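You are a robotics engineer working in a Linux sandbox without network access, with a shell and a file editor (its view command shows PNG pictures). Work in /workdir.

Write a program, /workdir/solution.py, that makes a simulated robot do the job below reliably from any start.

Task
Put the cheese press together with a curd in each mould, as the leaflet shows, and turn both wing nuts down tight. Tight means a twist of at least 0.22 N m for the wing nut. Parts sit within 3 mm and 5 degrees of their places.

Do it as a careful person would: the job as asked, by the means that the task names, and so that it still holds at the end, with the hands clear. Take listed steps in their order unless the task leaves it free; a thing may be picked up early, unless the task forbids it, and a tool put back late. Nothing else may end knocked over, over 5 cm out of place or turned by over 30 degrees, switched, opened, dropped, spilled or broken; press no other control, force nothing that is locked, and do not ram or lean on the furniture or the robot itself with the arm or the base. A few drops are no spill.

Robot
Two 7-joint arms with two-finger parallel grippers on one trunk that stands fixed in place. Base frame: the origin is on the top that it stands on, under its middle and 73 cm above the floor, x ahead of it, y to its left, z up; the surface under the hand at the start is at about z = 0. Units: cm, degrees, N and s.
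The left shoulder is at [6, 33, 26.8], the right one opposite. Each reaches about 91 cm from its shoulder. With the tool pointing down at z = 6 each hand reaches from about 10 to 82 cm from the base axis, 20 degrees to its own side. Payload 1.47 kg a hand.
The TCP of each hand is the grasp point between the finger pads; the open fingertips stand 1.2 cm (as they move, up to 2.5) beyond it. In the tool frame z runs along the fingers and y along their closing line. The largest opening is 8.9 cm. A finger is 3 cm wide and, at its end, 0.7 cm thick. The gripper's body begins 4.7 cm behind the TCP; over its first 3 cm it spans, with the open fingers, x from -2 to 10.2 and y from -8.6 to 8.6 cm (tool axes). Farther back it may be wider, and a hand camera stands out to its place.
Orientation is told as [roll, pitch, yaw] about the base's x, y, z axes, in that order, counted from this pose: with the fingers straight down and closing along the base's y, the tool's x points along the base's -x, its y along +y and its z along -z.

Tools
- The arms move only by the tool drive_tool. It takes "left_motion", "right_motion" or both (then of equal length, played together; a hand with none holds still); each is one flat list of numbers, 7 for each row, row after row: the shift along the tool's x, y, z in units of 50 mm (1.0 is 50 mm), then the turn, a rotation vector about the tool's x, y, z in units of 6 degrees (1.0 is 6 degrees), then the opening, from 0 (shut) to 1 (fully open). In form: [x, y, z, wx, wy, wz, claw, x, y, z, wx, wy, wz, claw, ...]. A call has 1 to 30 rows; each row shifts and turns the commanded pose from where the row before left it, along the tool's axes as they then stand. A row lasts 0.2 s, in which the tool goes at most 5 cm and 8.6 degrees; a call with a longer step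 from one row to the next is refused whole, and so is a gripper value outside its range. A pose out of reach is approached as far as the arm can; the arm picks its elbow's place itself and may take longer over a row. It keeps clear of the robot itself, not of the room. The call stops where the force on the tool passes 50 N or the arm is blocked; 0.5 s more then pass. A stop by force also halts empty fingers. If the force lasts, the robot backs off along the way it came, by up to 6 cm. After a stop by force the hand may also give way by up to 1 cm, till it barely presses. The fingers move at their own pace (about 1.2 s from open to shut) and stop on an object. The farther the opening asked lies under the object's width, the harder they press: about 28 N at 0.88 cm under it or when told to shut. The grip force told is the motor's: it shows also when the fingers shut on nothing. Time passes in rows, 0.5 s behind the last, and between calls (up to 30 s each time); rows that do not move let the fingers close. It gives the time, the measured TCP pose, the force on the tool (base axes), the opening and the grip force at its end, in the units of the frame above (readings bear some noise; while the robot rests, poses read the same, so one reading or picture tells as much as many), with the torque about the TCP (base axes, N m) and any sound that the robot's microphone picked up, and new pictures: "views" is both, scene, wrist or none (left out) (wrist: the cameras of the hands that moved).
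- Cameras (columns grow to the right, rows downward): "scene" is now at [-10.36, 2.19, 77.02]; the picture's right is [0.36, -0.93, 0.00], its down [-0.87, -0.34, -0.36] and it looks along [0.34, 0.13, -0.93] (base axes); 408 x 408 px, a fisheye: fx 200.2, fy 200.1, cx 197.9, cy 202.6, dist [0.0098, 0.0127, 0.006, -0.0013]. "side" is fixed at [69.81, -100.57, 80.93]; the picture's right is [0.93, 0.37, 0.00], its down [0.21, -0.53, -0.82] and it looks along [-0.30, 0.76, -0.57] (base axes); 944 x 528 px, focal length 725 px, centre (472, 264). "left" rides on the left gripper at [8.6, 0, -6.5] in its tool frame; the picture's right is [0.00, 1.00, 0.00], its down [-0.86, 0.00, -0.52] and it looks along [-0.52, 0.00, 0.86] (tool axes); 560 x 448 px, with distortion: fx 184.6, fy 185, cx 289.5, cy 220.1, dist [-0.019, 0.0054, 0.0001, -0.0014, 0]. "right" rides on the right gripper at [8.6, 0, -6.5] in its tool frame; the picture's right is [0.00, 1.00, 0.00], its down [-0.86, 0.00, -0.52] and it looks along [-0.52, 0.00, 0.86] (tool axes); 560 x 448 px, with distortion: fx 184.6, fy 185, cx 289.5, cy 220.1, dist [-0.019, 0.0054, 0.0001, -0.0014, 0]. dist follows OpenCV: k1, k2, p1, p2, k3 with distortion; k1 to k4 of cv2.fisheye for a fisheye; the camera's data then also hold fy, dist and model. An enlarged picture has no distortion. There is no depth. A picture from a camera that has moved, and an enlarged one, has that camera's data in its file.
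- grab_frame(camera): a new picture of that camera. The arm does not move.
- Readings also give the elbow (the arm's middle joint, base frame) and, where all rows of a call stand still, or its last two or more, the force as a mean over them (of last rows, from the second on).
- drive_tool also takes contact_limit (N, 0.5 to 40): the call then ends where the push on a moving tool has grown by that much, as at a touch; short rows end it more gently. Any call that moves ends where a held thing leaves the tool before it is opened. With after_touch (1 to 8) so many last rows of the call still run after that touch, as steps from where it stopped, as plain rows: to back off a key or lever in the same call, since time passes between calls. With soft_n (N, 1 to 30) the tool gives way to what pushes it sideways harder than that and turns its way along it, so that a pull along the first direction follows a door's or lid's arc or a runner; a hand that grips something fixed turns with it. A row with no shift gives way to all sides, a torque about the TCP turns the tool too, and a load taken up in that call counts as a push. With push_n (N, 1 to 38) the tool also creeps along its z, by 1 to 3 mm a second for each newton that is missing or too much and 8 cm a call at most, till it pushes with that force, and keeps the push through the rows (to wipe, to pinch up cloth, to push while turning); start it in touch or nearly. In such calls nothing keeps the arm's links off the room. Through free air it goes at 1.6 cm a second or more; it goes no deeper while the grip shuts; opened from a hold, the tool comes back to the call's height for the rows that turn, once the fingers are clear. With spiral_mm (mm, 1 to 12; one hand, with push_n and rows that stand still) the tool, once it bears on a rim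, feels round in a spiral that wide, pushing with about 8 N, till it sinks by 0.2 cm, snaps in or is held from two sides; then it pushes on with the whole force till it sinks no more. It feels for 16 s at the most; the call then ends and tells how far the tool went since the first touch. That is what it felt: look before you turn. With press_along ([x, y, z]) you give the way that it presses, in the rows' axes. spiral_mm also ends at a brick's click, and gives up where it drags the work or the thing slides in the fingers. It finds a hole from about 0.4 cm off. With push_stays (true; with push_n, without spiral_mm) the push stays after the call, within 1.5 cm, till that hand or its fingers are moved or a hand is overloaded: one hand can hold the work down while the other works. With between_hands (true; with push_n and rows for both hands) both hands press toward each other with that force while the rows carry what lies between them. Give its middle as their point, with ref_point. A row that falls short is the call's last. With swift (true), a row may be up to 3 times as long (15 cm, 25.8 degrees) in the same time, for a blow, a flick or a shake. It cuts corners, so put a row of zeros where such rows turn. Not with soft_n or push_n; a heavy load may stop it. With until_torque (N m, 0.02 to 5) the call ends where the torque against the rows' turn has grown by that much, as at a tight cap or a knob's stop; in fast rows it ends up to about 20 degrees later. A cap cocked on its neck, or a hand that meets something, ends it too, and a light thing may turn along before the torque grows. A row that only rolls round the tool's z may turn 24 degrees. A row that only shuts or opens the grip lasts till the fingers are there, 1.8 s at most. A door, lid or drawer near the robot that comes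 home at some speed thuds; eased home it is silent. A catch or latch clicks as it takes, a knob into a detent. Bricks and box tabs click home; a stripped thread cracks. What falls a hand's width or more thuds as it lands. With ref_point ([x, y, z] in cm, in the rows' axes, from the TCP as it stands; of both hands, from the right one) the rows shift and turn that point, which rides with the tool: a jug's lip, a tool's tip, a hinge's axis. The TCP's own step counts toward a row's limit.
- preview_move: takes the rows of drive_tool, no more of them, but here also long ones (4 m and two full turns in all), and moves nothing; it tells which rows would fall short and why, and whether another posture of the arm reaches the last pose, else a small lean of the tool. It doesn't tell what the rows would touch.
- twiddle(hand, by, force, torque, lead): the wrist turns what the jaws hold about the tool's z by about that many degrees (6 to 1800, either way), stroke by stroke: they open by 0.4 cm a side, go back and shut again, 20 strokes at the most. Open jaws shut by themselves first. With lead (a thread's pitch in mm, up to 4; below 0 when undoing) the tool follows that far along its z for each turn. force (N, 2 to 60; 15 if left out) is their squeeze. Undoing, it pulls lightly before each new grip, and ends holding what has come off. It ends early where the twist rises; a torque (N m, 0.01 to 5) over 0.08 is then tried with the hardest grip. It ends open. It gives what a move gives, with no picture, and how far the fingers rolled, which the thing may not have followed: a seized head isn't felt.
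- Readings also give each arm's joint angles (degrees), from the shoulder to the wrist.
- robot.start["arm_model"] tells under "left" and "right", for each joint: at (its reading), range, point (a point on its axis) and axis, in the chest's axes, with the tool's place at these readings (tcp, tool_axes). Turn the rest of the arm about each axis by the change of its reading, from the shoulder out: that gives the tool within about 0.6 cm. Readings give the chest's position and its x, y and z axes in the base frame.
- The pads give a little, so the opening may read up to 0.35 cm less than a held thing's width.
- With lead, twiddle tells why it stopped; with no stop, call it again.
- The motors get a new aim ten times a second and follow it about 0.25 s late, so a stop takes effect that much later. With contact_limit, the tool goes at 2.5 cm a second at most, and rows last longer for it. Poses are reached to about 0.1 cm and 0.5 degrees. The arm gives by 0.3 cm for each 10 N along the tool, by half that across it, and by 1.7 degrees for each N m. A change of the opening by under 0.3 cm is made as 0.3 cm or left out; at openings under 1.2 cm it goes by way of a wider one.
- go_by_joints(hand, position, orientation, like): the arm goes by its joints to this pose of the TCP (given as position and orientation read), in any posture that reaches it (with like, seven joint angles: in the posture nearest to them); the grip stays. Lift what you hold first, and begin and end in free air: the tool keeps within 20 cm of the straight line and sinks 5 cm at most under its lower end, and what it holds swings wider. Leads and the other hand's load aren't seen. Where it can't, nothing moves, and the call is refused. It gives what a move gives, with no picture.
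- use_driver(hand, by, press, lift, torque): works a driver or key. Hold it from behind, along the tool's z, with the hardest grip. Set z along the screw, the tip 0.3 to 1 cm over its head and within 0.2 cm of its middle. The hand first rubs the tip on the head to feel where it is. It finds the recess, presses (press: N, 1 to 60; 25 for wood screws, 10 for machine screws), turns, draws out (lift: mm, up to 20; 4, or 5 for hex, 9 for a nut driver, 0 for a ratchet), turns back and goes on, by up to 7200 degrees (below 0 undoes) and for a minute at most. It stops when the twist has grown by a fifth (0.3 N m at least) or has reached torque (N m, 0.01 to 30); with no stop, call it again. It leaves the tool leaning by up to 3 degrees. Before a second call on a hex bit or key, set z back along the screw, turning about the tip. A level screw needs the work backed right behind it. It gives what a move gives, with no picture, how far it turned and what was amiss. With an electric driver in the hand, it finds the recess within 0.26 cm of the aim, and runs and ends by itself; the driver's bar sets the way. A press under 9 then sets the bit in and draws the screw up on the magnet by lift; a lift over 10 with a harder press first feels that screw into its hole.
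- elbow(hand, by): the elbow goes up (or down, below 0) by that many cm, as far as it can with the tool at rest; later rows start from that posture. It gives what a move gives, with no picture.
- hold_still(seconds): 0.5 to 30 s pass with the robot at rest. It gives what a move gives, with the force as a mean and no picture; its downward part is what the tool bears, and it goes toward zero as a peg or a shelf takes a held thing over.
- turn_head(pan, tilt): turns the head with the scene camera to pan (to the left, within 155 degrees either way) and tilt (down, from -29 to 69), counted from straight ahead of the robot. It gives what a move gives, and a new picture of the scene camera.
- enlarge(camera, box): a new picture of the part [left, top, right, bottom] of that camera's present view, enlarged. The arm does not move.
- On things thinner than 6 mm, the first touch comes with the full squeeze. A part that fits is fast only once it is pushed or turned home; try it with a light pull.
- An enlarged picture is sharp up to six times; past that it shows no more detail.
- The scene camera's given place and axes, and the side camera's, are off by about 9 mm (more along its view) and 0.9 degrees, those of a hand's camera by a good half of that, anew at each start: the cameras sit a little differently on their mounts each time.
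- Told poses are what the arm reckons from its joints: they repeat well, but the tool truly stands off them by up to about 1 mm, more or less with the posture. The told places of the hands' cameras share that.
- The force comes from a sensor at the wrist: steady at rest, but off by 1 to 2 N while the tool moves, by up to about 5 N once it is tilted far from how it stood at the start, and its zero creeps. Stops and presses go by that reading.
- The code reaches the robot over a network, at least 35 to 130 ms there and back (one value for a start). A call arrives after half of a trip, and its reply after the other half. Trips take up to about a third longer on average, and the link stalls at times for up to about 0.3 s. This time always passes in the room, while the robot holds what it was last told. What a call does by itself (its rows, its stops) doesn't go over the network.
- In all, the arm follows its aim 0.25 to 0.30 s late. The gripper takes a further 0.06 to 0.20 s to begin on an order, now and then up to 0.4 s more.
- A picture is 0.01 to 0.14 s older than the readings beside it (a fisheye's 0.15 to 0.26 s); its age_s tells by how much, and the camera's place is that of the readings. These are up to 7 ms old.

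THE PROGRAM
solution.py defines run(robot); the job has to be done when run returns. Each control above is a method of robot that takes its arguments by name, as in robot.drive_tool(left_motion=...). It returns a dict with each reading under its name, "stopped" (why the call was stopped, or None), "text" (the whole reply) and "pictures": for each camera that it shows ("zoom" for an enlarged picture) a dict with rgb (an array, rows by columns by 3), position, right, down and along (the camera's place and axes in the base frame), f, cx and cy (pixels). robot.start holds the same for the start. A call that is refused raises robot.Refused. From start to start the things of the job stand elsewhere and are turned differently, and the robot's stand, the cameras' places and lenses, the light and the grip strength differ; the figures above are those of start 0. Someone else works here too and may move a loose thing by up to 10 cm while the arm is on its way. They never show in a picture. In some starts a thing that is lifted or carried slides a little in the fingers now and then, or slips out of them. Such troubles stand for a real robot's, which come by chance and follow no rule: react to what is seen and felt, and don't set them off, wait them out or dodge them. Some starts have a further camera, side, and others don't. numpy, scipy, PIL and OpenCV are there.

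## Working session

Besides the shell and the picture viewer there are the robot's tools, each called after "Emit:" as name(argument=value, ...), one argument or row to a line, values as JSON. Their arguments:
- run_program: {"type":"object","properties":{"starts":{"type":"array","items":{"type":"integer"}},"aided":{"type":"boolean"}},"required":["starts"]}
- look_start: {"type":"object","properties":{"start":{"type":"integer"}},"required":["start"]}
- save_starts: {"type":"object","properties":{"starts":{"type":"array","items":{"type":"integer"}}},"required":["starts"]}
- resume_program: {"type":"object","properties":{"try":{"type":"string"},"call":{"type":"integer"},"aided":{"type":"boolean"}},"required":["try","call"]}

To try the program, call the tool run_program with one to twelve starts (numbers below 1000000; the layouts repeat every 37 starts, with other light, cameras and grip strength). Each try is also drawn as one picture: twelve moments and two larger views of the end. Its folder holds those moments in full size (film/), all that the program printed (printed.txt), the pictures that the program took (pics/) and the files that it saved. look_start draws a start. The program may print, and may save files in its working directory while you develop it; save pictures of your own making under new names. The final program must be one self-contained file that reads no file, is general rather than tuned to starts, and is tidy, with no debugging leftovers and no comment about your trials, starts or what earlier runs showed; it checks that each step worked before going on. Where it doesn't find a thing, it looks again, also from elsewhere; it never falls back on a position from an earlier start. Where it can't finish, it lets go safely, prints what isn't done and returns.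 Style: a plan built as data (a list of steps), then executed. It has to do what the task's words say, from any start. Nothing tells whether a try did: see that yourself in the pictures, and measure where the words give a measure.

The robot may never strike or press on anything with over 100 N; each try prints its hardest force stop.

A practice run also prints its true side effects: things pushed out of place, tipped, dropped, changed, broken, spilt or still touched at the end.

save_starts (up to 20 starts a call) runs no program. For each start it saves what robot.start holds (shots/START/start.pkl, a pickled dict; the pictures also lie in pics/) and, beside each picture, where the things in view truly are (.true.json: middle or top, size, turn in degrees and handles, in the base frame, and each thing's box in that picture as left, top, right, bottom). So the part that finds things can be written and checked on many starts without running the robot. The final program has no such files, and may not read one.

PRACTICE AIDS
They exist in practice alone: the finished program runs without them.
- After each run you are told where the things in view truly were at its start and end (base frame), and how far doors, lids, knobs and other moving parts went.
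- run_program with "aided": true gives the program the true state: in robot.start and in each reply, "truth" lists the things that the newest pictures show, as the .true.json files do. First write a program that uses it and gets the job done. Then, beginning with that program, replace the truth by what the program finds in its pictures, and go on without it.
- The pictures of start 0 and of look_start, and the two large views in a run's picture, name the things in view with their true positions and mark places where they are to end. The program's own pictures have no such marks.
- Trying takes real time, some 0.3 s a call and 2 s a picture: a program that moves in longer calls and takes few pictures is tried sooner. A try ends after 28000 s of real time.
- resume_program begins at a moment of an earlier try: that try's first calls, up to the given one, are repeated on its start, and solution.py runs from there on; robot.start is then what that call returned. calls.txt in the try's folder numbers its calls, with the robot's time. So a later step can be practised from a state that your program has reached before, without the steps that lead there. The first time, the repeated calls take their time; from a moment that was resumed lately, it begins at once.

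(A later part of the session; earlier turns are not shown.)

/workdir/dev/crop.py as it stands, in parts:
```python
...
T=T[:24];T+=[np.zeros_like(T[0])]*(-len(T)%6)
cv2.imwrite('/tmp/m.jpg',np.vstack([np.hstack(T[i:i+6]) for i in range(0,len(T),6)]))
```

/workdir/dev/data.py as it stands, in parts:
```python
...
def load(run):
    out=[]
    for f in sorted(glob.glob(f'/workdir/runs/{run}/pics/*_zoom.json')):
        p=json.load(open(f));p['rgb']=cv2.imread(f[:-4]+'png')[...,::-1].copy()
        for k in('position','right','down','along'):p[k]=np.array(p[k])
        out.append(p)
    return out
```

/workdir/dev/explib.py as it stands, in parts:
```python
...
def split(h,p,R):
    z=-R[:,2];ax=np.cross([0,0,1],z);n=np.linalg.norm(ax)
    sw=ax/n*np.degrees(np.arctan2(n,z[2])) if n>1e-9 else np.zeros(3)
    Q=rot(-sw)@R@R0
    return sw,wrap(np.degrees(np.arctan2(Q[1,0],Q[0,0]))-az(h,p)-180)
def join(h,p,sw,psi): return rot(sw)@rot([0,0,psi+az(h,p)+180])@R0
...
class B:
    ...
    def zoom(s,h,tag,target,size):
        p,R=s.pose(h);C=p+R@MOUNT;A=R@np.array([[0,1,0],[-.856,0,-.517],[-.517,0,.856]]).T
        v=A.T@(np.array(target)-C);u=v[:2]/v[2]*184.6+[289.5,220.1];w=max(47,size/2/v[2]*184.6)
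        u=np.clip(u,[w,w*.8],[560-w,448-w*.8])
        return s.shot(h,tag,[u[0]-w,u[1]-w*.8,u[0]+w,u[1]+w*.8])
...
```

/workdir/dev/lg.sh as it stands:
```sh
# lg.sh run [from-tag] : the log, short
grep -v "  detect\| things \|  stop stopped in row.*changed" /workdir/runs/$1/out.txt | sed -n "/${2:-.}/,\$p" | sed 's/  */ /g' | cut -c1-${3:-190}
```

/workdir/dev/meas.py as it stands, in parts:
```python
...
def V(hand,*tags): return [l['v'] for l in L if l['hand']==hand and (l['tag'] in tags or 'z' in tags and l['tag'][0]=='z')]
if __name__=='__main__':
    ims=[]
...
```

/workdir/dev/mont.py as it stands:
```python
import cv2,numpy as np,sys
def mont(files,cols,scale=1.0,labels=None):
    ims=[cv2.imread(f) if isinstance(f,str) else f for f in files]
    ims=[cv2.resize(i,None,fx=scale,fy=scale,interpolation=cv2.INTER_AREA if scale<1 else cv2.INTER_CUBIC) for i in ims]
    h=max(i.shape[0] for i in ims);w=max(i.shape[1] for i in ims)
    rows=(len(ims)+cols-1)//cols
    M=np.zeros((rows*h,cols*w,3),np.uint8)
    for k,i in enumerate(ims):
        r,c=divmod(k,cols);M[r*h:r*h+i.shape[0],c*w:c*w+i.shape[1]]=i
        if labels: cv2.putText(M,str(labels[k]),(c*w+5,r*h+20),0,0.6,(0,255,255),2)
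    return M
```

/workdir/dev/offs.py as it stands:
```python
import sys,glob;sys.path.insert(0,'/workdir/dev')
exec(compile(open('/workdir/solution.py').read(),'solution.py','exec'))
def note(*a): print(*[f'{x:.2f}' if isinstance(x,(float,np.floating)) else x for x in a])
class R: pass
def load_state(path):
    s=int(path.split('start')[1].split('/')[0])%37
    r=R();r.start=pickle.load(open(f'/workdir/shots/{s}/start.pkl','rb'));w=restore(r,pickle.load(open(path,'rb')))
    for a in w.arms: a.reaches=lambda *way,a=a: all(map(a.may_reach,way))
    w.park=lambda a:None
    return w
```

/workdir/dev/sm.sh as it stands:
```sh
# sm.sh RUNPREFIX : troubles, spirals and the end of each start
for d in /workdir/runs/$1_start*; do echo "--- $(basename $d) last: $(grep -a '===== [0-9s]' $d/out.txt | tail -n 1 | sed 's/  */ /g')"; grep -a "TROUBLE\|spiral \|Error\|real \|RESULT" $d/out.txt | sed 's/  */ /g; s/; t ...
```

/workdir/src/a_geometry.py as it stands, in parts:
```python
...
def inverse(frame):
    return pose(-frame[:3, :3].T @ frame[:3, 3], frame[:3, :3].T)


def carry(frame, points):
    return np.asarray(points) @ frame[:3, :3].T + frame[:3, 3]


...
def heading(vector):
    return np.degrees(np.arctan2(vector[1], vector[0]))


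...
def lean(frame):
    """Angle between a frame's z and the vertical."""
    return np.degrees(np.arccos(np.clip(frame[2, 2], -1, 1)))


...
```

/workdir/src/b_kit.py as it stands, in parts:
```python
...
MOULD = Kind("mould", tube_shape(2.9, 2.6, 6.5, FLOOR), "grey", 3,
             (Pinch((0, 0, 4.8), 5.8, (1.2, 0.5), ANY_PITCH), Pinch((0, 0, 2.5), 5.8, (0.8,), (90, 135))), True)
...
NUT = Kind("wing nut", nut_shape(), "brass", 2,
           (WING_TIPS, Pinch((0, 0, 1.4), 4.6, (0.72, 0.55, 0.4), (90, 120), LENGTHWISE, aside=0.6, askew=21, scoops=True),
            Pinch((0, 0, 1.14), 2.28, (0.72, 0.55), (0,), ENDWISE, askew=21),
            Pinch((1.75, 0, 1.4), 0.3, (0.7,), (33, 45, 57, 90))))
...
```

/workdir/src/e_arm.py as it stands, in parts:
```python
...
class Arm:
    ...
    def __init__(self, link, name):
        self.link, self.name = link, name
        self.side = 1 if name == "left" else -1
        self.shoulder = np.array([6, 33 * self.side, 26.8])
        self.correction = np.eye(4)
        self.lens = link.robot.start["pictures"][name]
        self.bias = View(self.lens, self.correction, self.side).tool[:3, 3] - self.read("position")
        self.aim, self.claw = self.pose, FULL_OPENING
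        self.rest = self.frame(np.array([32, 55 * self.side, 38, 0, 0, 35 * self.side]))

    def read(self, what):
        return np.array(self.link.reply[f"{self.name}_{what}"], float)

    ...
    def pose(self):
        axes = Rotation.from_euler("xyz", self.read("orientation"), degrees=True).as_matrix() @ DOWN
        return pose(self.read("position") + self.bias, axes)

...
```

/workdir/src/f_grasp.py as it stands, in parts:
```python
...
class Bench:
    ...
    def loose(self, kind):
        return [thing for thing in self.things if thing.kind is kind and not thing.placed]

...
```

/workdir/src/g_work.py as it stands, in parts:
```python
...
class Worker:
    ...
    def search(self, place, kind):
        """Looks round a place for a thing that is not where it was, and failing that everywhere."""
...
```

```bash
cd /workdir && for s in 4 16 5; do echo "=== $s"; grep -a "things\|TROUBLE\|grasp .* wing\|grasp .* mould [0-9]" runs/032_start$s/out.txt | sed 's/  */ /g' | cut -c1-420 | tail -n +2 | uniq -f2 | head -14; done
```

```text
=== 4
 83.5 #65 things [('pan', [26.0, 39.3, 2.0], 0), ('mould holder', [38.8, 39.3, 2.7], 0), ('guide bar', [23.4, 9.0, 1.7], 0), ('press bar', [47.4, 8.9, 1.9], 0), ('mould', [24.4, -13.0, 4.3], 0), ('mould', [24.3, -35.8, 3.9], 16), ('mould', [14.3, -21.2, 3.3], 0), ('curd', [29.6, -22.3, 3.1], 0), ('curd', [40.1, -12.5, 3.1], 0), ('curd', [37.5, -29.0, 3.1], 0), ('plunger', [41.4, -21.6, 4.6], 0), ('plunger', [49.9, -1
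 165.7 #111 grasp left mould 0.36 [ 49.57 -68.22 6.72 -0. 0. 10.5 ] [ 38.37 -38.98 9.22 0. -0. -21.03] [0. 0. 5.72] 7.60 0.00
 211.3 #133 grasp right mould 2.32 [ 18.64 -10.69 6.31 16.49 -0.18 100.05] [46.1 49.71 9.22 0. -0. 40.14] [0. 0. 5.72] 7.60 0.00
 252.8 #171 grasp right mould 4.32 [ 14.64 54.88 5.69 -11.86 9.18 -2.62] [ 28.27 44.95 6.69 -12.99 7.51 15.03] [1.24 0. 5.56] 7.60 0.00
 296.6 #191 grasp left mould 0.42 [ 50.33 -66.72 6.72 0. -0. 6.7 ] [ 34.44 -30.19 9.22 0. -0. -30.01] [0. 0. 5.72] 7.60 0.00
 433.9 #259 TROUBLE the left hand did not get there: stopped in row 3 (left hand): the held thing left the tool; the commanded pose is now the measured one
 451.5 #272 TROUBLE the curd is no longer where it was
 482.2 #288 things [('guide bar', [23.4, 9.0, 1.7], 0), ('press bar', [47.4, 8.9, 1.9], 0), ('plunger', [41.4, -21.6, 4.6], 0), ('plunger', [49.9, -14.2, 4.6], 0), ('plunger', [53.3, -35.4, 4.2], 21), ('spacer', [47.9, 35.8, 5.0], 0), ('spacer', [46.9, 28.1, 5.0], 0), ('wing nut', [49.3, -20.7, 1.9], 90), ('wing nut', [52.8, -25.2, 0.9], 88), ('washer', [47.9, 42.3, 2.0], 0), ('washer', [47.9, 47.8, 2.0], 0), ('curd'
 733.8 #433 TROUBLE the left hand did not get there: stopped in row 3 (left hand): the held thing left the tool; the commanded pose is now the measured one
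 753.0 #447 things [('press bar', [47.4, 8.9, 1.9], 0), ('wing nut', [49.3, -20.7, 1.9], 90), ('wing nut', [52.8, -25.2, 0.9], 88), ('washer', [47.9, 42.3, 2.0], 0), ('washer', [47.9, 47.8, 2.0], 0), ('guide bar', [23.2, 8.8, 1.7], 0)]
 898.0 #540 grasp right wing nut 13.60 [44.95 16.18 3.46 0.02 0.01 97.45] [ 36.23 21.38 3.44 57.95 -15.55 53.59] [-1.4 0. 1.6] 6.40 0.15
 936.9 #562 grasp left wing nut 2.24 [ 62.19 -56.95 3.82 0. -0. -62.55] [ 31.2 -18.66 21.17 0. -0. 18.68] [0. 0. 2.82] 6.40 0.00
 971.9 #583 TROUBLE no hand can take a wing nut
=== 16
 85.7 #66 things [('pan', [21.1, 34.5, 2.0], 0), ('mould holder', [33.9, 34.4, 2.7], 0), ('guide bar', [18.4, 3.9, 1.7], 0), ('press bar', [42.5, 3.9, 1.9], 0), ('mould', [11.6, -18.9, 3.7], 11), ('mould', [19.8, -28.2, 4.2], 0), ('mould', [19.2, -40.7, 4.0], 17), ('curd', [28.1, -18.1, 3.1], 0), ('curd', [28.1, -26.6, 3.1], 0), ('curd', [27.1, -37.6, 3.1], 0), ('plunger', [35.1, -18.6, 4.6], 0), ('plunger', [36.4, -
 179.4 #118 grasp right mould 2.56 [ 15.68 -32.44 6.33 17.45 -0.01 -57.59] [ 44.6 56.16 9.22 0. -0. -86.13] [0. 0. 5.72] 7.60 0.00
 220.5 #147 grasp right mould 2.32 [14.85 19.25 6.69 -6.23 13.65 5.28] [ 39.26 50.94 9.19 -14.48 3.9 24. ] [1.24 0. 5.56] 7.60 0.00
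 264.7 #182 grasp right mould 4.67 [ 15.23 69.44 6.16 -10.52 -0.71 -21.9 ] [15.16 3.86 6.69 -3.84 14.5 10.95] [1.24 0. 5.56] 7.60 0.00
 286.4 #188 TROUBLE the fingers met something beside the mould
 305.1 #201 things [('guide bar', [18.5, 3.9, 1.7], 0), ('press bar', [42.5, 3.9, 1.9], 0), ('curd', [28.1, -18.1, 3.1], 0), ('curd', [28.1, -26.6, 3.1], 0), ('curd', [27.1, -37.6, 3.1], 0), ('plunger', [35.3, -18.6, 4.6], 0), ('plunger', [36.4, -26.6, 4.6], 0), ('plunger', [48.7, -35.7, 4.3], 24), ('spacer', [44.8, 23.1, 5.0], 0), ('spacer', [44.8, 32.9, 5.0], 0), ('wing nut', [43.4, -16.5, 1.9], 89), ('wing nut', [
 312.4 #204 grasp left mould 2.45 [ 47.43 -85.88 5.72 0. -0. 30.65] [ 33.35 -42.34 9.22 0. -0. -17.62] [0. 0. 5.72] 7.60 0.00
 823.7 #494 grasp right wing nut 13.36 [41.08 23.99 3.48 0.64 -0.26 43.86] [28.18 17.24 3.44 60. -0.19 72.58] [-1.4 0. 1.6] 6.40 0.15
 858.8 #514 grasp right wing nut 1.61 [28.4 18.55 3.82 0. -0. 56.75] [ 56.81 64.25 21.17 0. -0. -64.41] [0. 0. 2.82] 6.40 0.00
 903.5 #537 TROUBLE no hand can take a wing nut
=== 5
 83.4 #65 things [('pan', [25.8, 36.8, 2.0], 0), ('mould holder', [38.9, 34.5, 2.7], 0), ('guide bar', [23.6, 4.0, 1.7], 0), ('press bar', [47.6, 4.0, 1.9], 0), ('mould', [15.6, -25.1, 3.2], 0), ('mould', [16.4, -9.3, 3.2], 0), ('mould', [19.9, -40.5, 4.1], 157), ('curd', [33.1, -26.6, 3.1], 0), ('curd', [33.1, -18.1, 3.1], 0), ('curd', [33.1, -35.1, 3.1], 0), ('plunger', [39.6, -18.4, 4.6], 0), ('plunger', [50.5, -2
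 140.6 #92 TROUBLE the pan does not sit in its place
 201.8 #135 grasp left mould 1.49 [ 43.56 -76.24 5.72 -0. -0. 12.79] [ 41.4 -44.19 9.22 0. -0. -15.71] [0. 0. 5.72] 7.60 0.00
 241.8 #156 grasp right mould 4.41 [ 12.64 39.54 5.69 -10.54 10.67 5.13] [ 42.73 45.89 9.19 -14.49 3.89 29.09] [1.24 0. 5.56] 7.60 0.00
 287.4 #185 TROUBLE no hand can take a mould
```

```bash
cd /workdir && cat > /tmp/t1.py <<'E'
exec(open('/workdir/dev/offs.py').read())
for run,tag,kind in (('032_start4','t4',NUT),('032_start16','t2',NUT),('032_start5','t2',MOULD)):
    w=load_state(f'/workdir/runs/{run}/state_{tag}.pkl')
    print(run,w.bench.mat.pose[:3,3],heading(w.bench.mat.pose[:3,0]))
    for t in w.bench.loose(kind): print(t.middle,'lean',lean(t.pose),'top heading',heading(t.pose[:3,2]),'x.z',t.pose[2,0],'in mat',carry(inverse(w.bench.mat.pose),t.middle))
E
python3 /tmp/t1.py; for s in 4 16 5; do grep -a -i "nut\|mould" runs/032_start$s/*.txt | grep -v "out.txt\|calls" | cut -c1-300 | head -5; done; ls runs/032_start4 | grep -v ov_; python3 - <<'E'
import json,glob
for s in (4,16,5):
    for f in glob.glob(f'/workdir/shots/{s}/pics/*scene.true.json'):
        d=json.load(open(f)); d=d['things'] if isinstance(d,dict) else d
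        print(s,[(t['name'],t['centre'],t['tilt'],t['yaw']) for t in d if 'nut' in t['name'] or (s==5 and 'cheese m' in t['name'])])
E
```

```text
032_start4 [35.9   8.76 -0.  ] 89.97578191010798
[ 52.8  -25.17   0.89] lean 88.35722410737868 top heading -92.19145664273852 x.z -0.33611380728646467 in mat [-33.92 -16.91   0.89]
032_start16 [31.01  3.93 -0.  ] 89.81421449900992
[ 47.3  -23.62   1.07] lean 79.46682613259865 top heading 179.47595024014578 x.z 0.01569879004559841 in mat [-27.49 -16.38   1.07]
032_start5 [35.93  3.93 -0.  ] 89.91635608162348
[ 19.86 -40.47   4.12] lean 157.29722245520713 top heading 75.5504292055666 x.z 0.3771350818379767 in mat [-44.43  16.01   4.12]
calls.txt
film
film.png
out.txt
pics
printed.txt
rec.pkl
solution.py
state_00.pkl
state_01.pkl
state_02.pkl
state_03.pkl
state_04.pkl
state_05.pkl
state_06.pkl
state_07.pkl
state_08.pkl
state_09.pkl
state_10.pkl
state_11.pkl
state_12.pkl
state_13.pkl
state_14.pkl
state_15.pkl
state_16.pkl
state_17.pkl
state_18.pkl
state_t1.pkl
state_t10.pkl
state_t2.pkl
state_t3.pkl
state_t4.pkl
state_t5.pkl
state_t6.pkl
state_t7.pkl
state_t8.pkl
state_t9.pkl
4 []
16 []
5 [('cheese mould', [16.5, -9.2, 3.3], 0, -69.0), ('cheese mould', [15.7, -25.0, 3.3], 0, 53.0), ('cheese mould', [20.0, -40.3, 4.0], 22, 29.0)]
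```

```bash
cd /workdir && python3 - <<'E'
from PIL import Image
import glob
print(sorted(glob.glob('runs/032_start5/pics/*'))[:10], len(glob.glob('runs/032_start5/pics/*')))
print(sorted(glob.glob('runs/032_start4/film/*')))
E
grep -a "detect mould\|detect wing" runs/032_start5/out.txt | cut -c1-300;  grep -a "detect wing" runs/032_start4/out.txt runs/032_start16/out.txt| cut -c1-300
```

```text
['runs/032_start5/pics/000_left.json', 'runs/032_start5/pics/000_left.png', 'runs/032_start5/pics/000_right.json', 'runs/032_start5/pics/000_right.png', 'runs/032_start5/pics/000_scene.json', 'runs/032_start5/pics/000_scene.png', 'runs/032_start5/pics/000_side.json', 'runs/032_start5/pics/000_side.png', 'runs/032_start5/pics/009_zoom.json', 'runs/032_start5/pics/009_zoom.png'] 92
['runs/032_start4/film/00_0s.png', 'runs/032_start4/film/01_39s.png', 'runs/032_start4/film/02_84s.png', 'runs/032_start4/film/03_124s.png', 'runs/032_start4/film/04_175s.png', 'runs/032_start4/film/05_242s.png', 'runs/032_start4/film/06_379s.png', 'runs/032_start4/film/07_527s.png', 'runs/032_start4/film/08_696s.png', 'runs/032_start4/film/09_814s.png', 'runs/032_start4/film/10_954s.png', 'runs/032_start4/film/11_1128s.png']
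  83.4 #65   detect mould holder (0.84 m1.29 n1559 [39 34  1] 0) (0.56 m0.79 n1308 [39 28  1] 0) (0.32 m0.79 n1539 [39 34  3] 25) (0.46 m0.78 n1557 [39 41  1] 0)
  83.4 #65   detect mould (0.84 m1.36 n531 [16 -9  0] 0) (0.85 m1.23 n572 [ 16 -25   0] 0) (0.77 m1.22 n407 [16 -9  7] 179) (0.83 m1.08 n445 [ 16 -25   7] 180)
  83.4 #65   detect wing nut (0.85 m1.63 n553 [ 25 -31   2] 90) (0.84 m1.47 n452 [ 46 -36   2] 89) (0.85 m1.41 n554 [ 25 -31   2] 90) (0.85 m1.39 n553 [ 25 -31   2] 89)
runs/032_start4/out.txt:  83.5 #65   detect wing nut (0.77 m1.66 n554 [ 50 -22   2] 89) (0.77 m1.54 n554 [ 50 -22   2] 90) (0.77 m1.49 n554 [ 50 -22   2] 89) (0.58 m1.38 n559 [ 50 -22   2] 85)
runs/032_start4/out.txt:  83.5 #65   detect wing nut (0.66 m1.31 n446 [ 53 -24   1] 88) (0.66 m1.15 n446 [ 53 -24   1] 88) (0.31 m1.14 n482 [ 53 -25   0] 36) (0.66 m1.10 n446 [ 53 -24   1] 88)
runs/032_start16/out.txt:  85.7 #66   detect wing nut (0.87 m1.77 n527 [ 43 -18   2] 89) (0.86 m1.57 n527 [ 43 -18   2] 89) (0.86 m1.57 n527 [ 43 -18   2] 89) (0.82 m1.54 n485 [ 48 -24   1] 79)
```

View /workdir/runs/032_start16/film.png

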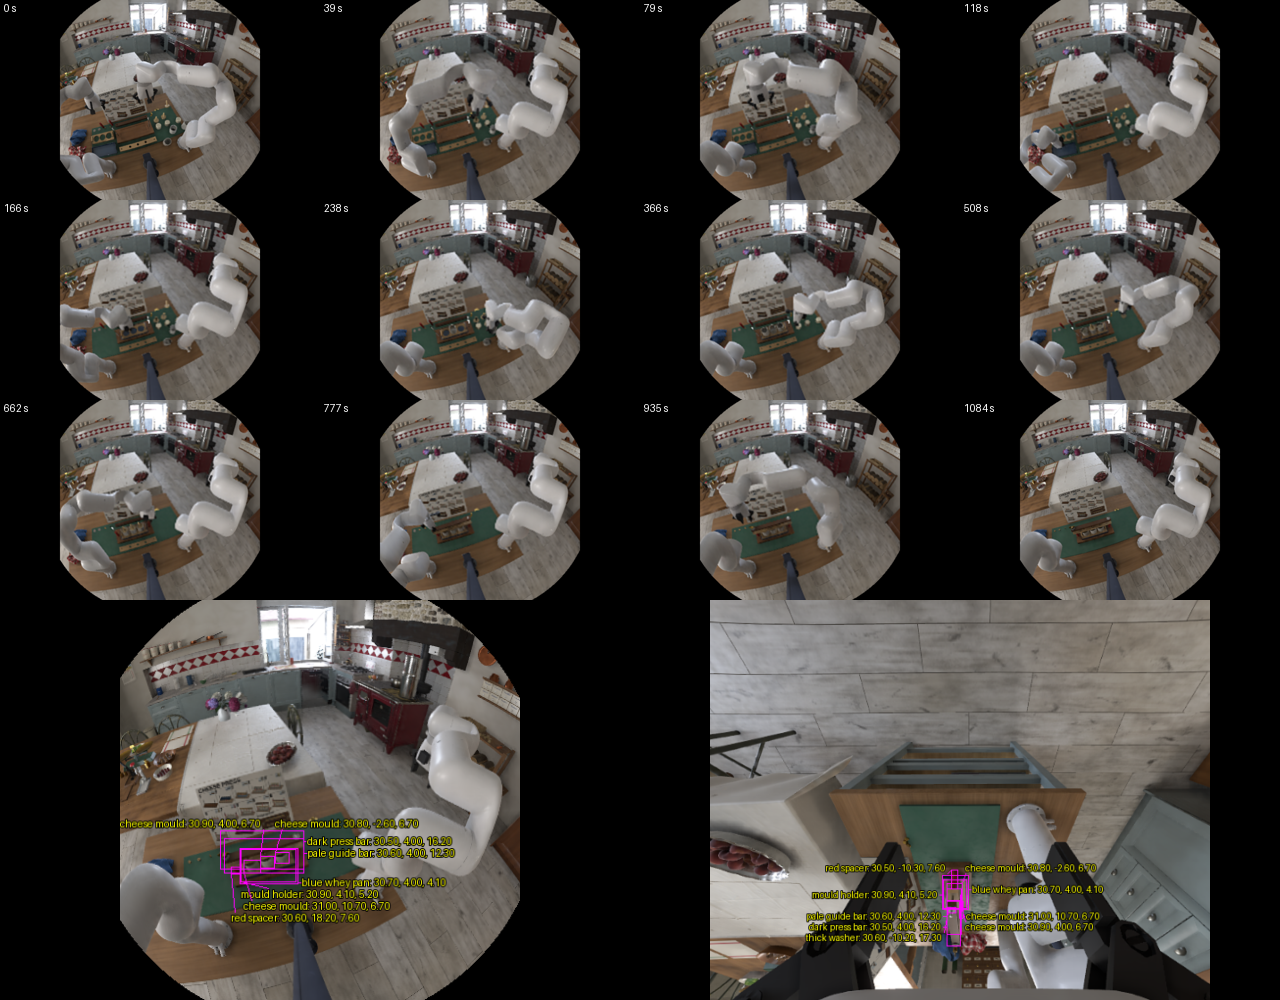

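```bash
cd /workdir && cat > dev/peek.py <<'E'
# peek.py RUN x y z half [n] : crops of a run's first pictures round a point
import sys,glob,json,numpy as np,cv2
def crops(run,p,half,n=4,first=0,last=9999):
    out=[]
    for f in sorted(glob.glob(f'/workdir/runs/{run}/pics/*zoom.json')):
        k=int(f.split('/')[-1].split('_')[0])
        if not first<=k<=last: continue
        c=json.load(open(f));d=np.array(p)-c['position'];z=d@c['along']
        if z<1: continue
        u,v=d@c['right']/z*c['f']+c['cx'],d@c['down']/z*c['f']+c['cy'];r=half/z*c['f']
        im=cv2.imread(f[:-5]+'.png');h,w=im.shape[:2]
        if r<u<w-r and r<v<h-r: out.append((-r,k,cv2.resize(im[int(v-r):int(v+r),int(u-r):int(u+r)],(240,240),interpolation=cv2.INTER_CUBIC)))
    out=sorted(out,key=lambda e:e[:2])[:n]
    for _,k,im in out: cv2.putText(im,str(k),(3,15),0,.5,(255,255,255))
    return np.hstack([o[2] for o in out]+[np.zeros((240,240,3),np.uint8)]*(n-len(out)))
if __name__=='__main__':
    rows=[]
    for a in sys.argv[1:]:
        run,*v=a.split(',');v=list(map(float,v));rows.append(crops(run,v[:3],v[3],5,*map(int,v[4:])))
    cv2.imwrite('/tmp/m.jpg',np.vstack(rows))
E
python3 dev/peek.py 032_start4,52.8,-25.2,0.9,4,0,66 032_start16,47.3,-23.6,1,4,0,66 032_start5,19.9,-40.5,4,6,0,66
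```

```text
(no output)
```

View /tmp/m.jpg

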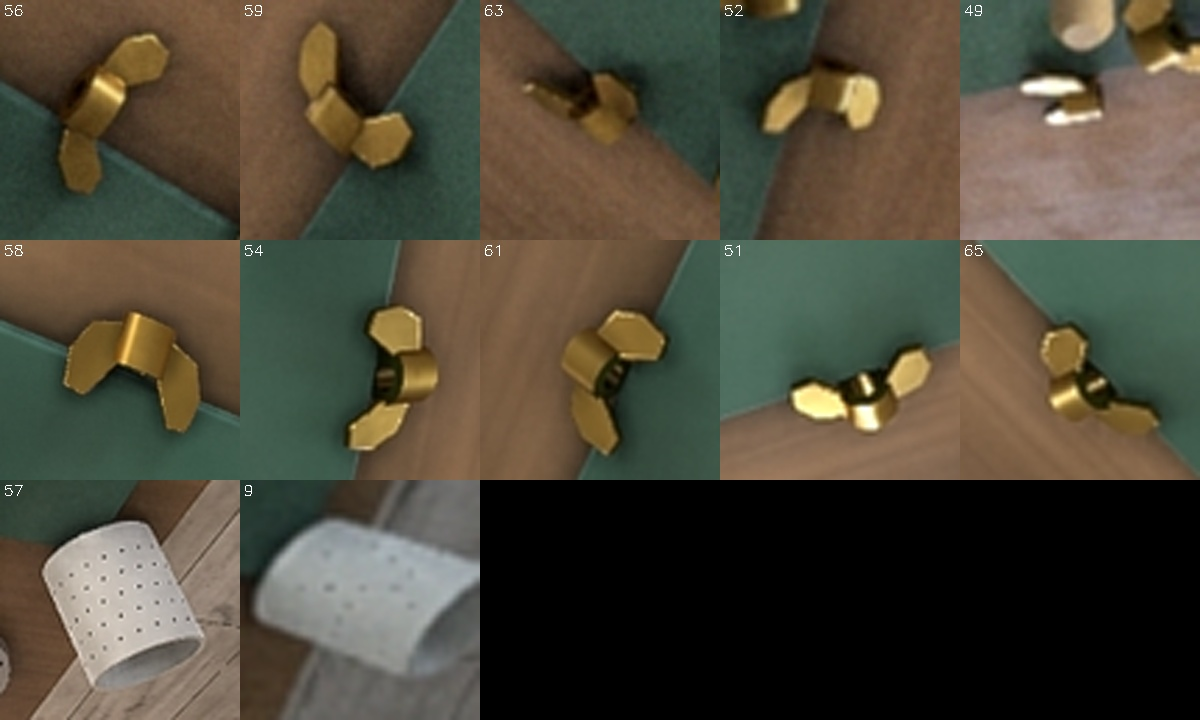

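```bash
cd /workdir && bash dev/lg.sh 032_start13 "===== 15" 170 | head -70
```

```text
 790.3 #458 ===== 15
 797.9 #461 grasp left washer 0.19 [ 37.24 7.69 4.39 -0. -0. -53.29] [ 31.45 -38.71 19.33 -0. -0. -6.23] [0. 0. 2.23] 4.60 0.45
 803.0 #464 refit base [ 0.24 0.18 -0. -0. -0. -0.05] 0.94 0.50 8
 806.7 #467 refit washer [-0.25 0.35 -0.04 0. 0. -0. ] 0.91 0.94 56
 814.0 #470 stop stopped in row 1 (left hand): the held thing left the tool; the comman
 817.6 #471 gripped False 1.8 0.5 [ 0.3 0. -0.6] [0. 0.14 0. ]
 821.1 #473 TROUBLE the fingers missed the washer
 821.1 #473 ===== t3
 838.1 #487 grasp left washer 0.21 [ 36.97 -0.81 4.18 -0. 0. -62.27] [ 31.75 -38.83 19.33 -0. -0. -21.16] [0. 0. 2.23] 4.60 0.45
 845.7 #490 refit base [ 0.11 -0.06 -0. 0. -0. 0.02] 0.95 0.50 8
 849.3 #493 refit washer [-0.27 0.05 -0.02 0. 0. -0. ] 0.89 0.94 57
 858.6 #496 gripped False 2.6 27.6 [-0.7 -3.2 -1.4] [ 0.06 -0.01 0.02]
 862.2 #499 hold 0 0.00 0 [-0. -0.12 0.04 -0.03 0.69 0. ] 0.98 0.87 45 2.6 27.4
 866.4 #502 hold 0 0.00 0 [-0.03 -0.01 0.02 0. -0.18 -0. ] 0.98 0.90 45 2.6 27.8
 866.4 #502 refit base [-0.01 0.02 -0. -0. -0. -0.02] 0.93 0.50 8
 871.5 #504 lower False -0.02 [ 0.8 -3.6 -0.7] [0.03 0.01 0.01]
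 876.2 #508 refit washer [ 0.1 -0.02 0. -0. -0. 0. ] 0.99 0.95 31
 876.2 #508 refit washer [ 0.11 -0.02 -0. -0.11 -0.3 0. ] 0.99 0.95 31
 876.2 #508 ===== 16
 876.2 #509 grasp left washer 0.99 [ 37.6 7.33 4.35 0. 0. -37.93] [ 54.34 -62.97 19.33 -0. -0. 32.98] [0. 0. 2.23] 4.60 0.45
 880.4 #512 refit base [-0.2 -0.08 0. -0. -0. -0.01] 0.56 0.75 20
 885.5 #515 refit washer [ 0.21 -0.08 -0. -0. 0. 0. ] 0.49 0.86 57
 885.5 #515 TROUBLE the washer is no longer where it was
 885.5 #515 ===== t4
 996.6 #587 base [-0.09 -0.04 0. 0. 0. 0.07] 0.81 1264
 996.6 #587 recheck pan True 0.71 0.57 607
 996.6 #587 recheck mould holder True 0.86 0.50 342
 996.6 #587 recheck guide bar True 0.80 0.51 692
 996.6 #587 recheck press bar True 0.82 0.91 910
 996.6 #587 recheck mould True 0.71 0.73 175
 996.6 #587 recheck mould True 0.76 0.63 172
 996.6 #587 recheck mould True 0.71 0.65 177
 996.6 #587 recheck curd True 0.00 0.50 0
 996.6 #587 recheck curd True 0.00 0.50 0
 996.6 #587 recheck curd True 0.00 0.50 0
 996.6 #587 recheck plunger True 0.90 0.32 57
 996.6 #587 recheck plunger True 0.84 0.23 48
 996.6 #587 recheck plunger True 0.96 0.23 27
 996.6 #587 recheck spacer True 0.89 0.98 25
 996.6 #587 recheck spacer True 0.85 0.99 53
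 996.6 #587 recheck wing nut False 0.81 0.98 557
 996.6 #587 recheck wing nut False 0.69 0.93 628
 996.6 #587 recheck washer True 0.94 0.99 121
 996.6 #587 TROUBLE no plunger is to be seen
 996.6 #587 ===== t5
1064.0 #605 recheck press bar True 0.85 0.88 280
1064.0 #605 recheck washer True 0.97 0.95 86
1155.3 #664 base [ 0.02 0. -0.02 0. 0. -0.02] 0.80 1264
1155.3 #664 recheck pan True 0.69 0.64 700
1155.3 #664 recheck mould holder True 0.90 0.45 301
1155.3 #664 recheck guide bar True 0.76 0.46 624
1155.3 #664 recheck press bar True 0.82 0.91 846
1155.3 #664 recheck mould True 0.74 0.74 163
1155.3 #664 recheck mould True 0.77 0.58 177
1155.3 #664 recheck mould True 0.66 0.56 186
1155.3 #664 recheck curd True 0.00 0.50 0
1155.3 #664 recheck curd True 0.38 0.13 24
1155.3 #664 recheck curd True 0.00 0.50 0
1155.3 #664 recheck plunger True 0.66 0.22 70
1155.3 #664 recheck plunger True 0.73 0.23 51
1155.3 #664 recheck spacer True 0.82 0.98 25
1155.3 #664 recheck spacer True 0.82 0.99 52
1155.3 #664 recheck wing nut False 0.81 0.99 557
1155.3 #664 recheck wing nut False 0.68 0.93 628
1155.3 #664 recheck washer True 0.97 0.99 123
1155.3 #664 recheck washer False 0.87 0.99 122
1155.3 #664 TROUBLE no plunger is to be seen
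1155.3 #664 ===== t6
1194.4 #677 base [-0.03 0.01 0.02 0. 0. 0.05] 0.89 874
1194.4 #677 recheck pan True 0.71 0.79 508
```

```bash
cd /workdir && bash dev/lg.sh 032_start27 "===== 06" 170 | head -60; grep -a -B3 "left the tool" runs/032_start*/out.txt | grep -a "gripped\|TROUBLE\|hold " | sed 's/  */ /g; s/runs.032_//; s/out.txt//; s/the left hand did not get there//' | cut -c1-120 | head -30
```

```text
 301.4 #191 ===== 06
 301.4 #192 grasp right curd 1.46 [ 34.06 -41.68 5.99 -0. -0. -0.62] [ 29.56 0.48 8.91 0. -0. -46.7 ] [0. 0. 5.01] 6.50 3.60
 309.4 #195 refit curd [-0. 0.03 0.02 -0. -0. 0. ] 0.87 0.95 68
 315.7 #198 stop stopped in row 1 (right hand): the held thing left the tool; the comma
 320.3 #199 gripped False 4.05 2.4 [ 0.3 -0.2 0.6] [0.06 0.13 0.01]
 324.2 #202 hold 0 0.00 0 [-0.11 -0.02 0.03 -0.11 0.22 -0.01] 0.80 0.94 55 4.05 2.7
 328.8 #205 hold 0 0.00 0 [-0. 0. 0.01 0.03 0.07 -0.02] 0.78 0.87 56 4.05 3.1
 328.8 #205 refit mould [-0.03 -0.13 0. 0. 0. 0. ] 0.92 0.95 51
 334.4 #207 lower False 0.02 [ 0.6 -0.6 -1. ] [0.1 0.09 0.01]
 338.8 #211 refit curd [ 0.05 0.5 -0. -0. 0. -0. ] 0.50 0.98 31
 338.8 #211 refit curd [-0.68 0.61 0.84 3.65 4.18 -0. ] 0.61 0.97 40
 338.8 #211 TROUBLE curd 2 does not sit in its place
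 338.8 #211 ===== t1
 341.1 #213 grasp right curd 1.46 [ 31.07 -28.77 5.99 0. -0. -24.51] [ 29.69 0.56 8.91 0. -0. -46.77] [0. 0. 5.01] 6.50 3.60
 347.4 #216 refit curd [ 0.02 -0.01 0.02 -0. 0. 0. ] 0.87 0.95 68
 355.7 #219 gripped False 3.89 18.7 [ 0.5 -0.5 1.3] [0.12 0.09 0.02]
 355.7 #220 stop stopped in row 1 (right hand): the held thing left the tool; the comma
 356.6 #220 TROUBLE the right hand did not get there: stopped in row 1 (right hand): the held thing left the tool; the commanded pose is now the measured one
 356.6 #220 ===== t2
 361.3 #224 hold 0 0.00 0 [ 0.05 -0.02 0.33 -0.11 -0.13 0. ] 0.69 0.97 58 4.13 1.7
 365.7 #226 lower True 0.03 [ 0.6 -0.6 -0.1] [0.12 0.12 0. ]
 370.3 #230 grasp right curd 1.45 [ 30.49 -48.86 6.01 0. -0. 3.98] [ 29.69 0.56 8.91 0. -0. -46.77] [0. 0. 5.01] 6.50 3.60
 374.5 #233 refit curd [-0.02 0.01 -0.07 0. 0. 0. ] 0.58 0.96 68
 380.5 #236 stop stopped in row 1 (right hand): the held thing left the tool; the comma
 384.2 #237 gripped False 4.08 2.3 [ 1. -0.5 0.1] [0.07 0.17 0.02]
 387.1 #240 hold 0 0.00 0 [-0.03 -0.01 0.08 -0.09 0.09 0. ] 0.84 0.96 58 4.08 2.3
 391.9 #243 hold 0 0.00 0 [-0.01 -0. 0.02 0.05 0.06 -0.01] 0.85 0.93 58 4.08 2.0
 391.9 #243 refit mould [-0.04 0.28 0.01 -0. 0. -0. ] 0.90 0.88 49
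 397.3 #245 lower True 0.51 [ 1.1 -0.7 -1.1] [0.1 0.17 0. ]
 401.7 #249 refit curd [ 0. -0. 0. 0. 0. 0.] 0.01 0.50 7
 401.7 #249 refit curd [ 0. 0. 0. 0. 0. -0.] 0.00 0.50 0
 401.7 #249 TROUBLE curd 2 is not to be seen in its place
 401.7 #249 ===== t3
 421.8 #262 base [ 0.04 -0.1 0.04 0. -0. 0. ] 0.81 1194
 421.8 #262 recheck pan True 0.75 0.83 562
 421.8 #262 recheck mould holder True 0.85 0.60 271
 421.8 #262 recheck guide bar False 0.85 0.73 791
 421.8 #262 recheck press bar False 0.89 0.97 680
 421.8 #262 recheck mould True 0.87 0.86 289
 421.8 #262 recheck mould True 0.92 0.76 307
 421.8 #262 recheck mould True 0.52 0.67 317
 421.8 #262 recheck curd False 0.36 0.93 137
 421.8 #262 recheck curd True 0.86 0.96 99
 421.8 #262 recheck plunger False 0.84 0.99 232
 421.8 #262 recheck plunger False 0.78 0.96 273
 421.8 #262 recheck wing nut False 0.77 0.99 195
 514.6 #319 base [ 0.02 -0. 0.04 -0. 0. 0.02] 0.83 1477
 514.6 #319 recheck pan True 0.74 0.81 771
 514.6 #319 recheck mould holder True 0.85 0.53 386
 514.6 #319 recheck guide bar False 0.89 0.75 1265
 514.6 #319 recheck press bar False 0.88 0.93 912
 514.6 #319 recheck mould True 0.92 0.85 385
 514.6 #319 recheck mould True 0.93 0.77 378
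 514.6 #319 recheck mould True 0.61 0.61 484
 514.6 #319 recheck curd True 0.77 0.95 103
 514.6 #319 recheck plunger False 0.80 0.95 427
 514.6 #319 recheck plunger False 0.85 0.95 420
 514.6 #319 recheck plunger False 0.81 0.95 326
 514.6 #319 recheck spacer False 0.91 0.99 160
 514.6 #319 recheck spacer False 0.91 0.98 187
start13/- 459.2 #272 gripped False 4.08 4.8 [0.7 0.6 0.4] [-0.07 0.03 0.02]
start13/: 460.0 #273 TROUBLE the right hand did not get there: stopped in row 2 (right hand): the held thing left the to
start20/- 814.7 #497 gripped False 4.52 20.6 [ 0. 0.1 -0.5] [0. 0.03 0. ]
start20/- 817.4 #500 hold 0 0.00 0 [ 0.02 -0.09 -0.04 -0.15 -0.17 0.24] 0.93 0.99 96 4.52 21.1
start20/: 821.8 #502 TROUBLE the right hand did not get there: stopped in row 15 (right hand): the held thing left the t
start20/- 865.9 #526 gripped False 4.49 20.6 [ 0. -0.4 -0.1] [0.07 0.02 0. ]
start20/- 868.6 #529 hold 0 -0.00 0 [ 0.11 0.01 -0.03 -0.44 -0.21 0.21] 0.92 0.98 97 4.49 20.6
start20/: 871.5 #531 TROUBLE the right hand did not get there: stopped in row 6 (right hand): the held thing left the to
start27/- 355.7 #219 gripped False 3.89 18.7 [ 0.5 -0.5 1.3] [0.12 0.09 0.02]
start27/: 356.6 #220 TROUBLE the right hand did not get there: stopped in row 1 (right hand): the held thing left the to
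start30/- 311.1 #177 gripped False 3.8 17.1 [-1.3 -0.7 4.2] [0.03 0.02 0.01]
start30/: 313.0 #178 TROUBLE the right hand did not get there: stopped in row 3 (right hand): the held thing left the to
start30/- 431.5 #239 gripped False 3.84 18.0 [-0.2 -0.4 0.5] [ 0.1 -0.06 0.02]
start30/: 432.5 #240 TROUBLE the right hand did not get there: stopped in row 2 (right hand): the held thing left the to
start30/- 865.7 #468 hold 0 0.00 -40 [ 0.23 0.17 0.03 0.01 -40.03 0.01] 0.15 0.13 32 2.28 1.0
start30/- 865.7 #468 TROUBLE the washer is not as it should be between the fingers
start30/: 869.1 #470 TROUBLE : stopped in row 1 (left hand): the held thing left the tool; the commanded pose is now the
start4/- 432.9 #258 gripped False 4.07 7.5 [-0.3 0.6 1.7] [0.01 0.02 0.01]
start4/: 433.9 #259 TROUBLE : stopped in row 3 (left hand): the held thing left the tool; the commanded pose is now the 
start4/- 731.1 #431 gripped False 4.0 26.1 [-0.5 -0.2 0.2] [-0.04 -0.02 -0.04]
start4/: 733.8 #433 TROUBLE : stopped in row 3 (left hand): the held thing left the tool; the commanded pose is now the 
start8/- 354.9 #208 gripped False 4.16 2.8 [-0.2 -0.2 1.1] [0. 0.01 0. ]
start8/: 356.5 #209 TROUBLE the right hand did not get there: stopped in row 3 (right hand): the held thing left the too
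```

```bash
cd /workdir && python3 - <<'E'
import glob,re
for f in sorted(glob.glob('runs/03[0-2]_start*/out.txt')):
    L=[re.sub(' +',' ',l.strip()) for l in open(f,errors='ignore')]
    out=[]
    for i,l in enumerate(L):
        if re.search(r'grasp \w+ curd',l):
            s=''
            for m in L[i+1:i+25]:
                if ' grasp ' in m or '=====' in m: break
                if 'left the tool' in m and ' stop ' in m: s+='L '
                g=re.search(r'gripped \w+ (\S+) (\S+)',m)
                if g: s+=f'G{g[1]}/{g[2]} '
                if ' hold ' in m: s+='h'+'/'.join(m.split()[-2:])+' '
                g=re.search(r'lower (\w+) (\S+)',m)
                if g: s+=f'l{g[1][0]}{g[2]} '
                if 'refit curd' in m and 'G' in s: s+='r'+m.split()[-3]+' '
                if 'TROUBLE' in m: s+='T:'+m.split('TROUBLE')[1][:25]
            out.append(s)
    if out: print(f[5:-8],' | '.join(out))
E
cat runs/032_start27/printed.txt | head
```

```text
032_start13 L L G4.36/0.2 T: the fingers missed the c | L G4.04/2.9 h4.04/3.0 h4.04/3.2 h4.04/3.2 lF-0.08 r0.78 r0.89  | L G4.12/1.6 h4.12/1.5 h4.08/1.9 lF-0.02 r0.76 r0.70  | G4.08/4.8 L T: the right hand did not g | G3.96/5.1 h3.96/5.8 h3.96/5.8 h3.96/5.8 h3.96/5.8 h3.96/5.8 h3.96/5.8 h3.96/5.8 h3.96/5.8 h3.96/5.8 h3.96/4.7 lF0.01 r0.72 r0.88 
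032_start16 G4.16/3.1 h4.16/2.8 h4.16/1.7 h4.16/2.2 lT-0.03 r0.89 r0.90  | G4.19/3.7 h4.19/3.2 h4.16/2.8 lF0.01 r0.89 r0.89  | G4.16/2.6 h4.16/1.9 h4.16/2.7 h4.16/2.0 lF0.04 r0.88 r0.89 
032_start20 G4.19/3.3 h4.19/3.3 h4.19/3.2 lF-0.03 r0.93 r0.70  | G4.22/3.2 h4.19/3.4 h4.19/2.9 lT0.03 r0.89 r0.71  | G4.22/2.9 h4.22/2.6 h4.22/2.7 lT-0.00 r0.92 r0.75 
032_start27 L G4.32/6.3 h4.08/2.0 h4.08/2.2 lF-0.06 r0.87 r0.87  | L G4.05/2.4 h4.05/2.7 h4.05/3.1 lF0.02 r0.50 r0.61 T: curd 2 does not sit in i | G3.89/18.7 L T: the right hand did not g | L G4.08/2.3 h4.08/2.3 h4.08/2.0 lT0.51 r0.01 r0.00 T: curd 2 is not to be seen | T: the curd is no longer wh | T: the curd is no longer wh | L G4.16/3.3 h4.16/2.5 h4.16/2.8 lT0.49 r0.20 r0.13 T: curd 2 is not to be seen | T: the curd is no longer wh | G3.97/6.4 h3.92/5.7 h3.92/5.7 h3.92/5.7 h3.92/5.7 h3.92/5.7 h3.92/5.7 h3.92/5.7 h3.92/5.7 h3.92/5.7 h3.92/5.7 lT0.38 r0.14 r0.15 T: curd 2 is not to be seen
032_start3 G4.24/2.9 h4.19/2.8 h4.19/2.8 lF-0.01 r0.91 r0.83  | G4.24/2.6 h4.19/2.7 h4.19/2.7 lF-0.04 r0.85 r0.84  | G4.24/2.6 h4.24/2.9 h4.24/3.1 lF-0.00 r0.90 r0.89 
032_start30 G3.8/17.1 L T: the right hand did not g | L G4.12/3.7 h4.12/2.8 h4.12/3.1 lF0.07 r0.88 r0.86  | L G4.08/2.8 h4.08/2.4 h4.08/2.7 lF0.05 r0.65 r0.76  | G3.84/18.0 L T: the right hand did not g | G3.69/14.5 T: the fingers missed the c | L G4.12/2.0 h4.12/1.8 h4.12/1.6 lF0.04 r0.77 r0.81 
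032_start4 G4.16/3.5 h4.16/3.5 h4.16/2.7 lF0.05 r0.90 r0.89  | G4.21/2.6 h4.16/3.6 h4.16/3.1 lF0.13 r0.90 r0.88  | G4.07/7.5 L T: the left hand did not ge | T: the curd is no longer wh | G4.23/3.3 h4.16/4.0 h4.16/3.2 h4.16/3.4 lF-0.05 r0.86 r0.78 
032_start8 G4.19/0.0 T: the fingers missed the c | G4.16/2.8 L T: the right hand did not g | G4.12/3.8 h4.12/2.8 h4.09/3.3 h4.09/2.4 lF0.06 r0.87 r0.85  | G4.16/4.3 h4.16/3.7 h4.16/3.0 lF0.06 r0.84 r0.76  | G4.12/3.8 h4.12/3.7 h4.12/3.8 h4.12/3.8 lF0.08 r0.83 r0.78 
```

```bash
cd /workdir && cat dev/ovs.py; python3 - <<'E'
import pickle,numpy as np
np.set_printoptions(precision=2,suppress=True,linewidth=200)
R=pickle.load(open('runs/032_start27/rec.pkl','rb'))
for r in R:
    if 140<r['call']<250 and r['kind'] in('curd','mould'):
        T=[(t['name'][:6],t['centre'],t['tilt']) for t in r['truth'] if t['name'] in('curd round','cheese mould') and np.hypot(t['centre'][0]-r['mid'][0],t['centre'][1]-r['mid'][1])<3]
        print(r['call'],r['kind'],r['tag'],r['mid'],T)
E
python3 dev/ovs.py 4 0.5 032_start27:205,211,243,249
```

```text
import sys,glob,cv2;sys.path.insert(0,'/workdir/dev')
from mont import mont
# usage: ovs.py cols scale run:call,call ...
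cols=int(sys.argv[1]);sc=float(sys.argv[2]);F=[];L=[]
for a in sys.argv[3:]:
    r,c=a.split(':');fs=sorted(glob.glob(f'/workdir/runs/{r}/ov_*.jpg'))
    if '-' in c: lo,hi=map(int,c.split('-'));fs=[f for f in fs if lo<=int(f[-8:-4])<=hi]
    else: fs=[f for f in fs if int(f[-8:-4]) in map(int,c.split(','))]
    F+=fs;L+=[r[:3]+'_'+r.split('start')[-1]+' '+f[-8:-4] for f in fs]
cv2.imwrite('/tmp/m.jpg',mont(F,cols,sc,L),[1,88])
143 mould held [ 13.85 -58.33   8.66] [('cheese', [13.8, -58.5, 8.7], 0)]
146 mould held [ 35.48 -32.67  10.99] [('cheese', [35.5, -32.8, 11.0], 0)]
152 mould loose [ 35.69 -32.72   6.74] [('cheese', [35.7, -32.8, 6.8], 0)]
152 mould loose [ 35.69 -32.72   6.71] [('cheese', [35.7, -32.8, 6.8], 0)]
156 mould loose [ 15.01 -43.47   3.21] [('cheese', [15.0, -43.6, 3.3], 0)]
162 mould held [ 14.94 -43.38   8.77] [('cheese', [15.0, -43.5, 8.8], 0)]
165 mould held [ 35.92 -19.33  10.96] [('cheese', [35.9, -19.5, 11.0], 0)]
171 mould loose [ 35.96 -19.37   6.74] [('cheese', [35.9, -19.5, 6.8], 0)]
171 mould loose [ 35.96 -19.38   6.73] [('cheese', [35.9, -19.5, 6.8], 0)]
175 curd loose [ 33.2  -64.93   3.1 ] [('curd r', [33.2, -65.0, 3.1], 0)]
182 curd held [ 33.25 -65.03   8.64] [('curd r', [33.2, -65.1, 8.6], 0)]
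185 curd held [ 35.87 -25.88  15.21] [('cheese', [35.8, -26.1, 6.8], 0), ('curd r', [35.8, -26.0, 15.2], 0)]
185 mould placed [ 35.8  -26.02   6.76] [('cheese', [35.8, -26.1, 6.8], 0), ('curd r', [35.8, -26.0, 15.2], 0)]
191 curd loose [ 35.69 -26.3    5.99] [('cheese', [35.8, -26.2, 6.8], 0), ('curd r', [35.7, -26.4, 6.0], 0)]
191 curd loose [ 35.54 -26.29   5.72] [('cheese', [35.8, -26.2, 6.8], 0), ('curd r', [35.7, -26.4, 6.0], 0)]
195 curd loose [ 31.42 -55.62   3.1 ] [('curd r', [31.4, -55.7, 3.1], 0)]
202 curd held [ 31.43 -55.59   8.52] [('curd r', [31.4, -55.8, 8.6], 0)]
205 curd held [ 35.59 -32.68  15.26] [('cheese', [35.7, -32.8, 6.8], 0), ('curd r', [35.6, -32.9, 15.3], 0)]
205 mould placed [ 35.69 -32.71   6.75] [('cheese', [35.7, -32.8, 6.8], 0), ('curd r', [35.6, -32.9, 15.3], 0)]
211 curd loose [ 35.29 -33.02   6.  ] [('cheese', [35.5, -33.0, 6.8], 0), ('curd r', [35.2, -33.2, 6.0], 0)]
211 curd loose [ 35.71 -33.42   6.83] [('cheese', [35.5, -33.0, 6.8], 0), ('curd r', [35.2, -33.2, 6.0], 0)]
216 curd loose [ 33.24 -47.94   3.1 ] [('curd r', [33.2, -48.0, 3.1], 0)]
224 curd held [ 26.17 -56.02   6.81] [('curd r', [26.1, -56.1, 6.7], 0)]
233 curd loose [ 26.06 -55.98   3.03] [('curd r', [26.1, -56.1, 3.1], 0)]
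240 curd held [ 26.05 -55.98   8.5 ] [('curd r', [26.0, -56.1, 8.5], 0)]
243 curd held [ 35.68 -32.7   15.24] [('curd r', [35.7, -32.8, 15.3], 0), ('cheese', [35.5, -33.0, 6.8], 0), ('curd r', [35.2, -33.2, 6.0], 0)]
243 mould placed [ 35.47 -32.88   6.76] [('curd r', [35.7, -32.8, 15.3], 0), ('cheese', [35.5, -33.0, 6.8], 0), ('curd r', [35.2, -33.2, 6.0], 0)]
249 curd loose [ 35.47 -32.88   6.  ] [('curd r', [35.5, -33.0, 10.2], 0), ('cheese', [35.5, -33.0, 6.7], 0), ('curd r', [35.2, -33.2, 6.0], 0)]
249 curd loose [ 35.47 -32.88   6.  ] [('curd r', [35.5, -33.0, 10.2], 0), ('cheese', [35.5, -33.0, 6.7], 0), ('curd r', [35.2, -33.2, 6.0], 0)]
```

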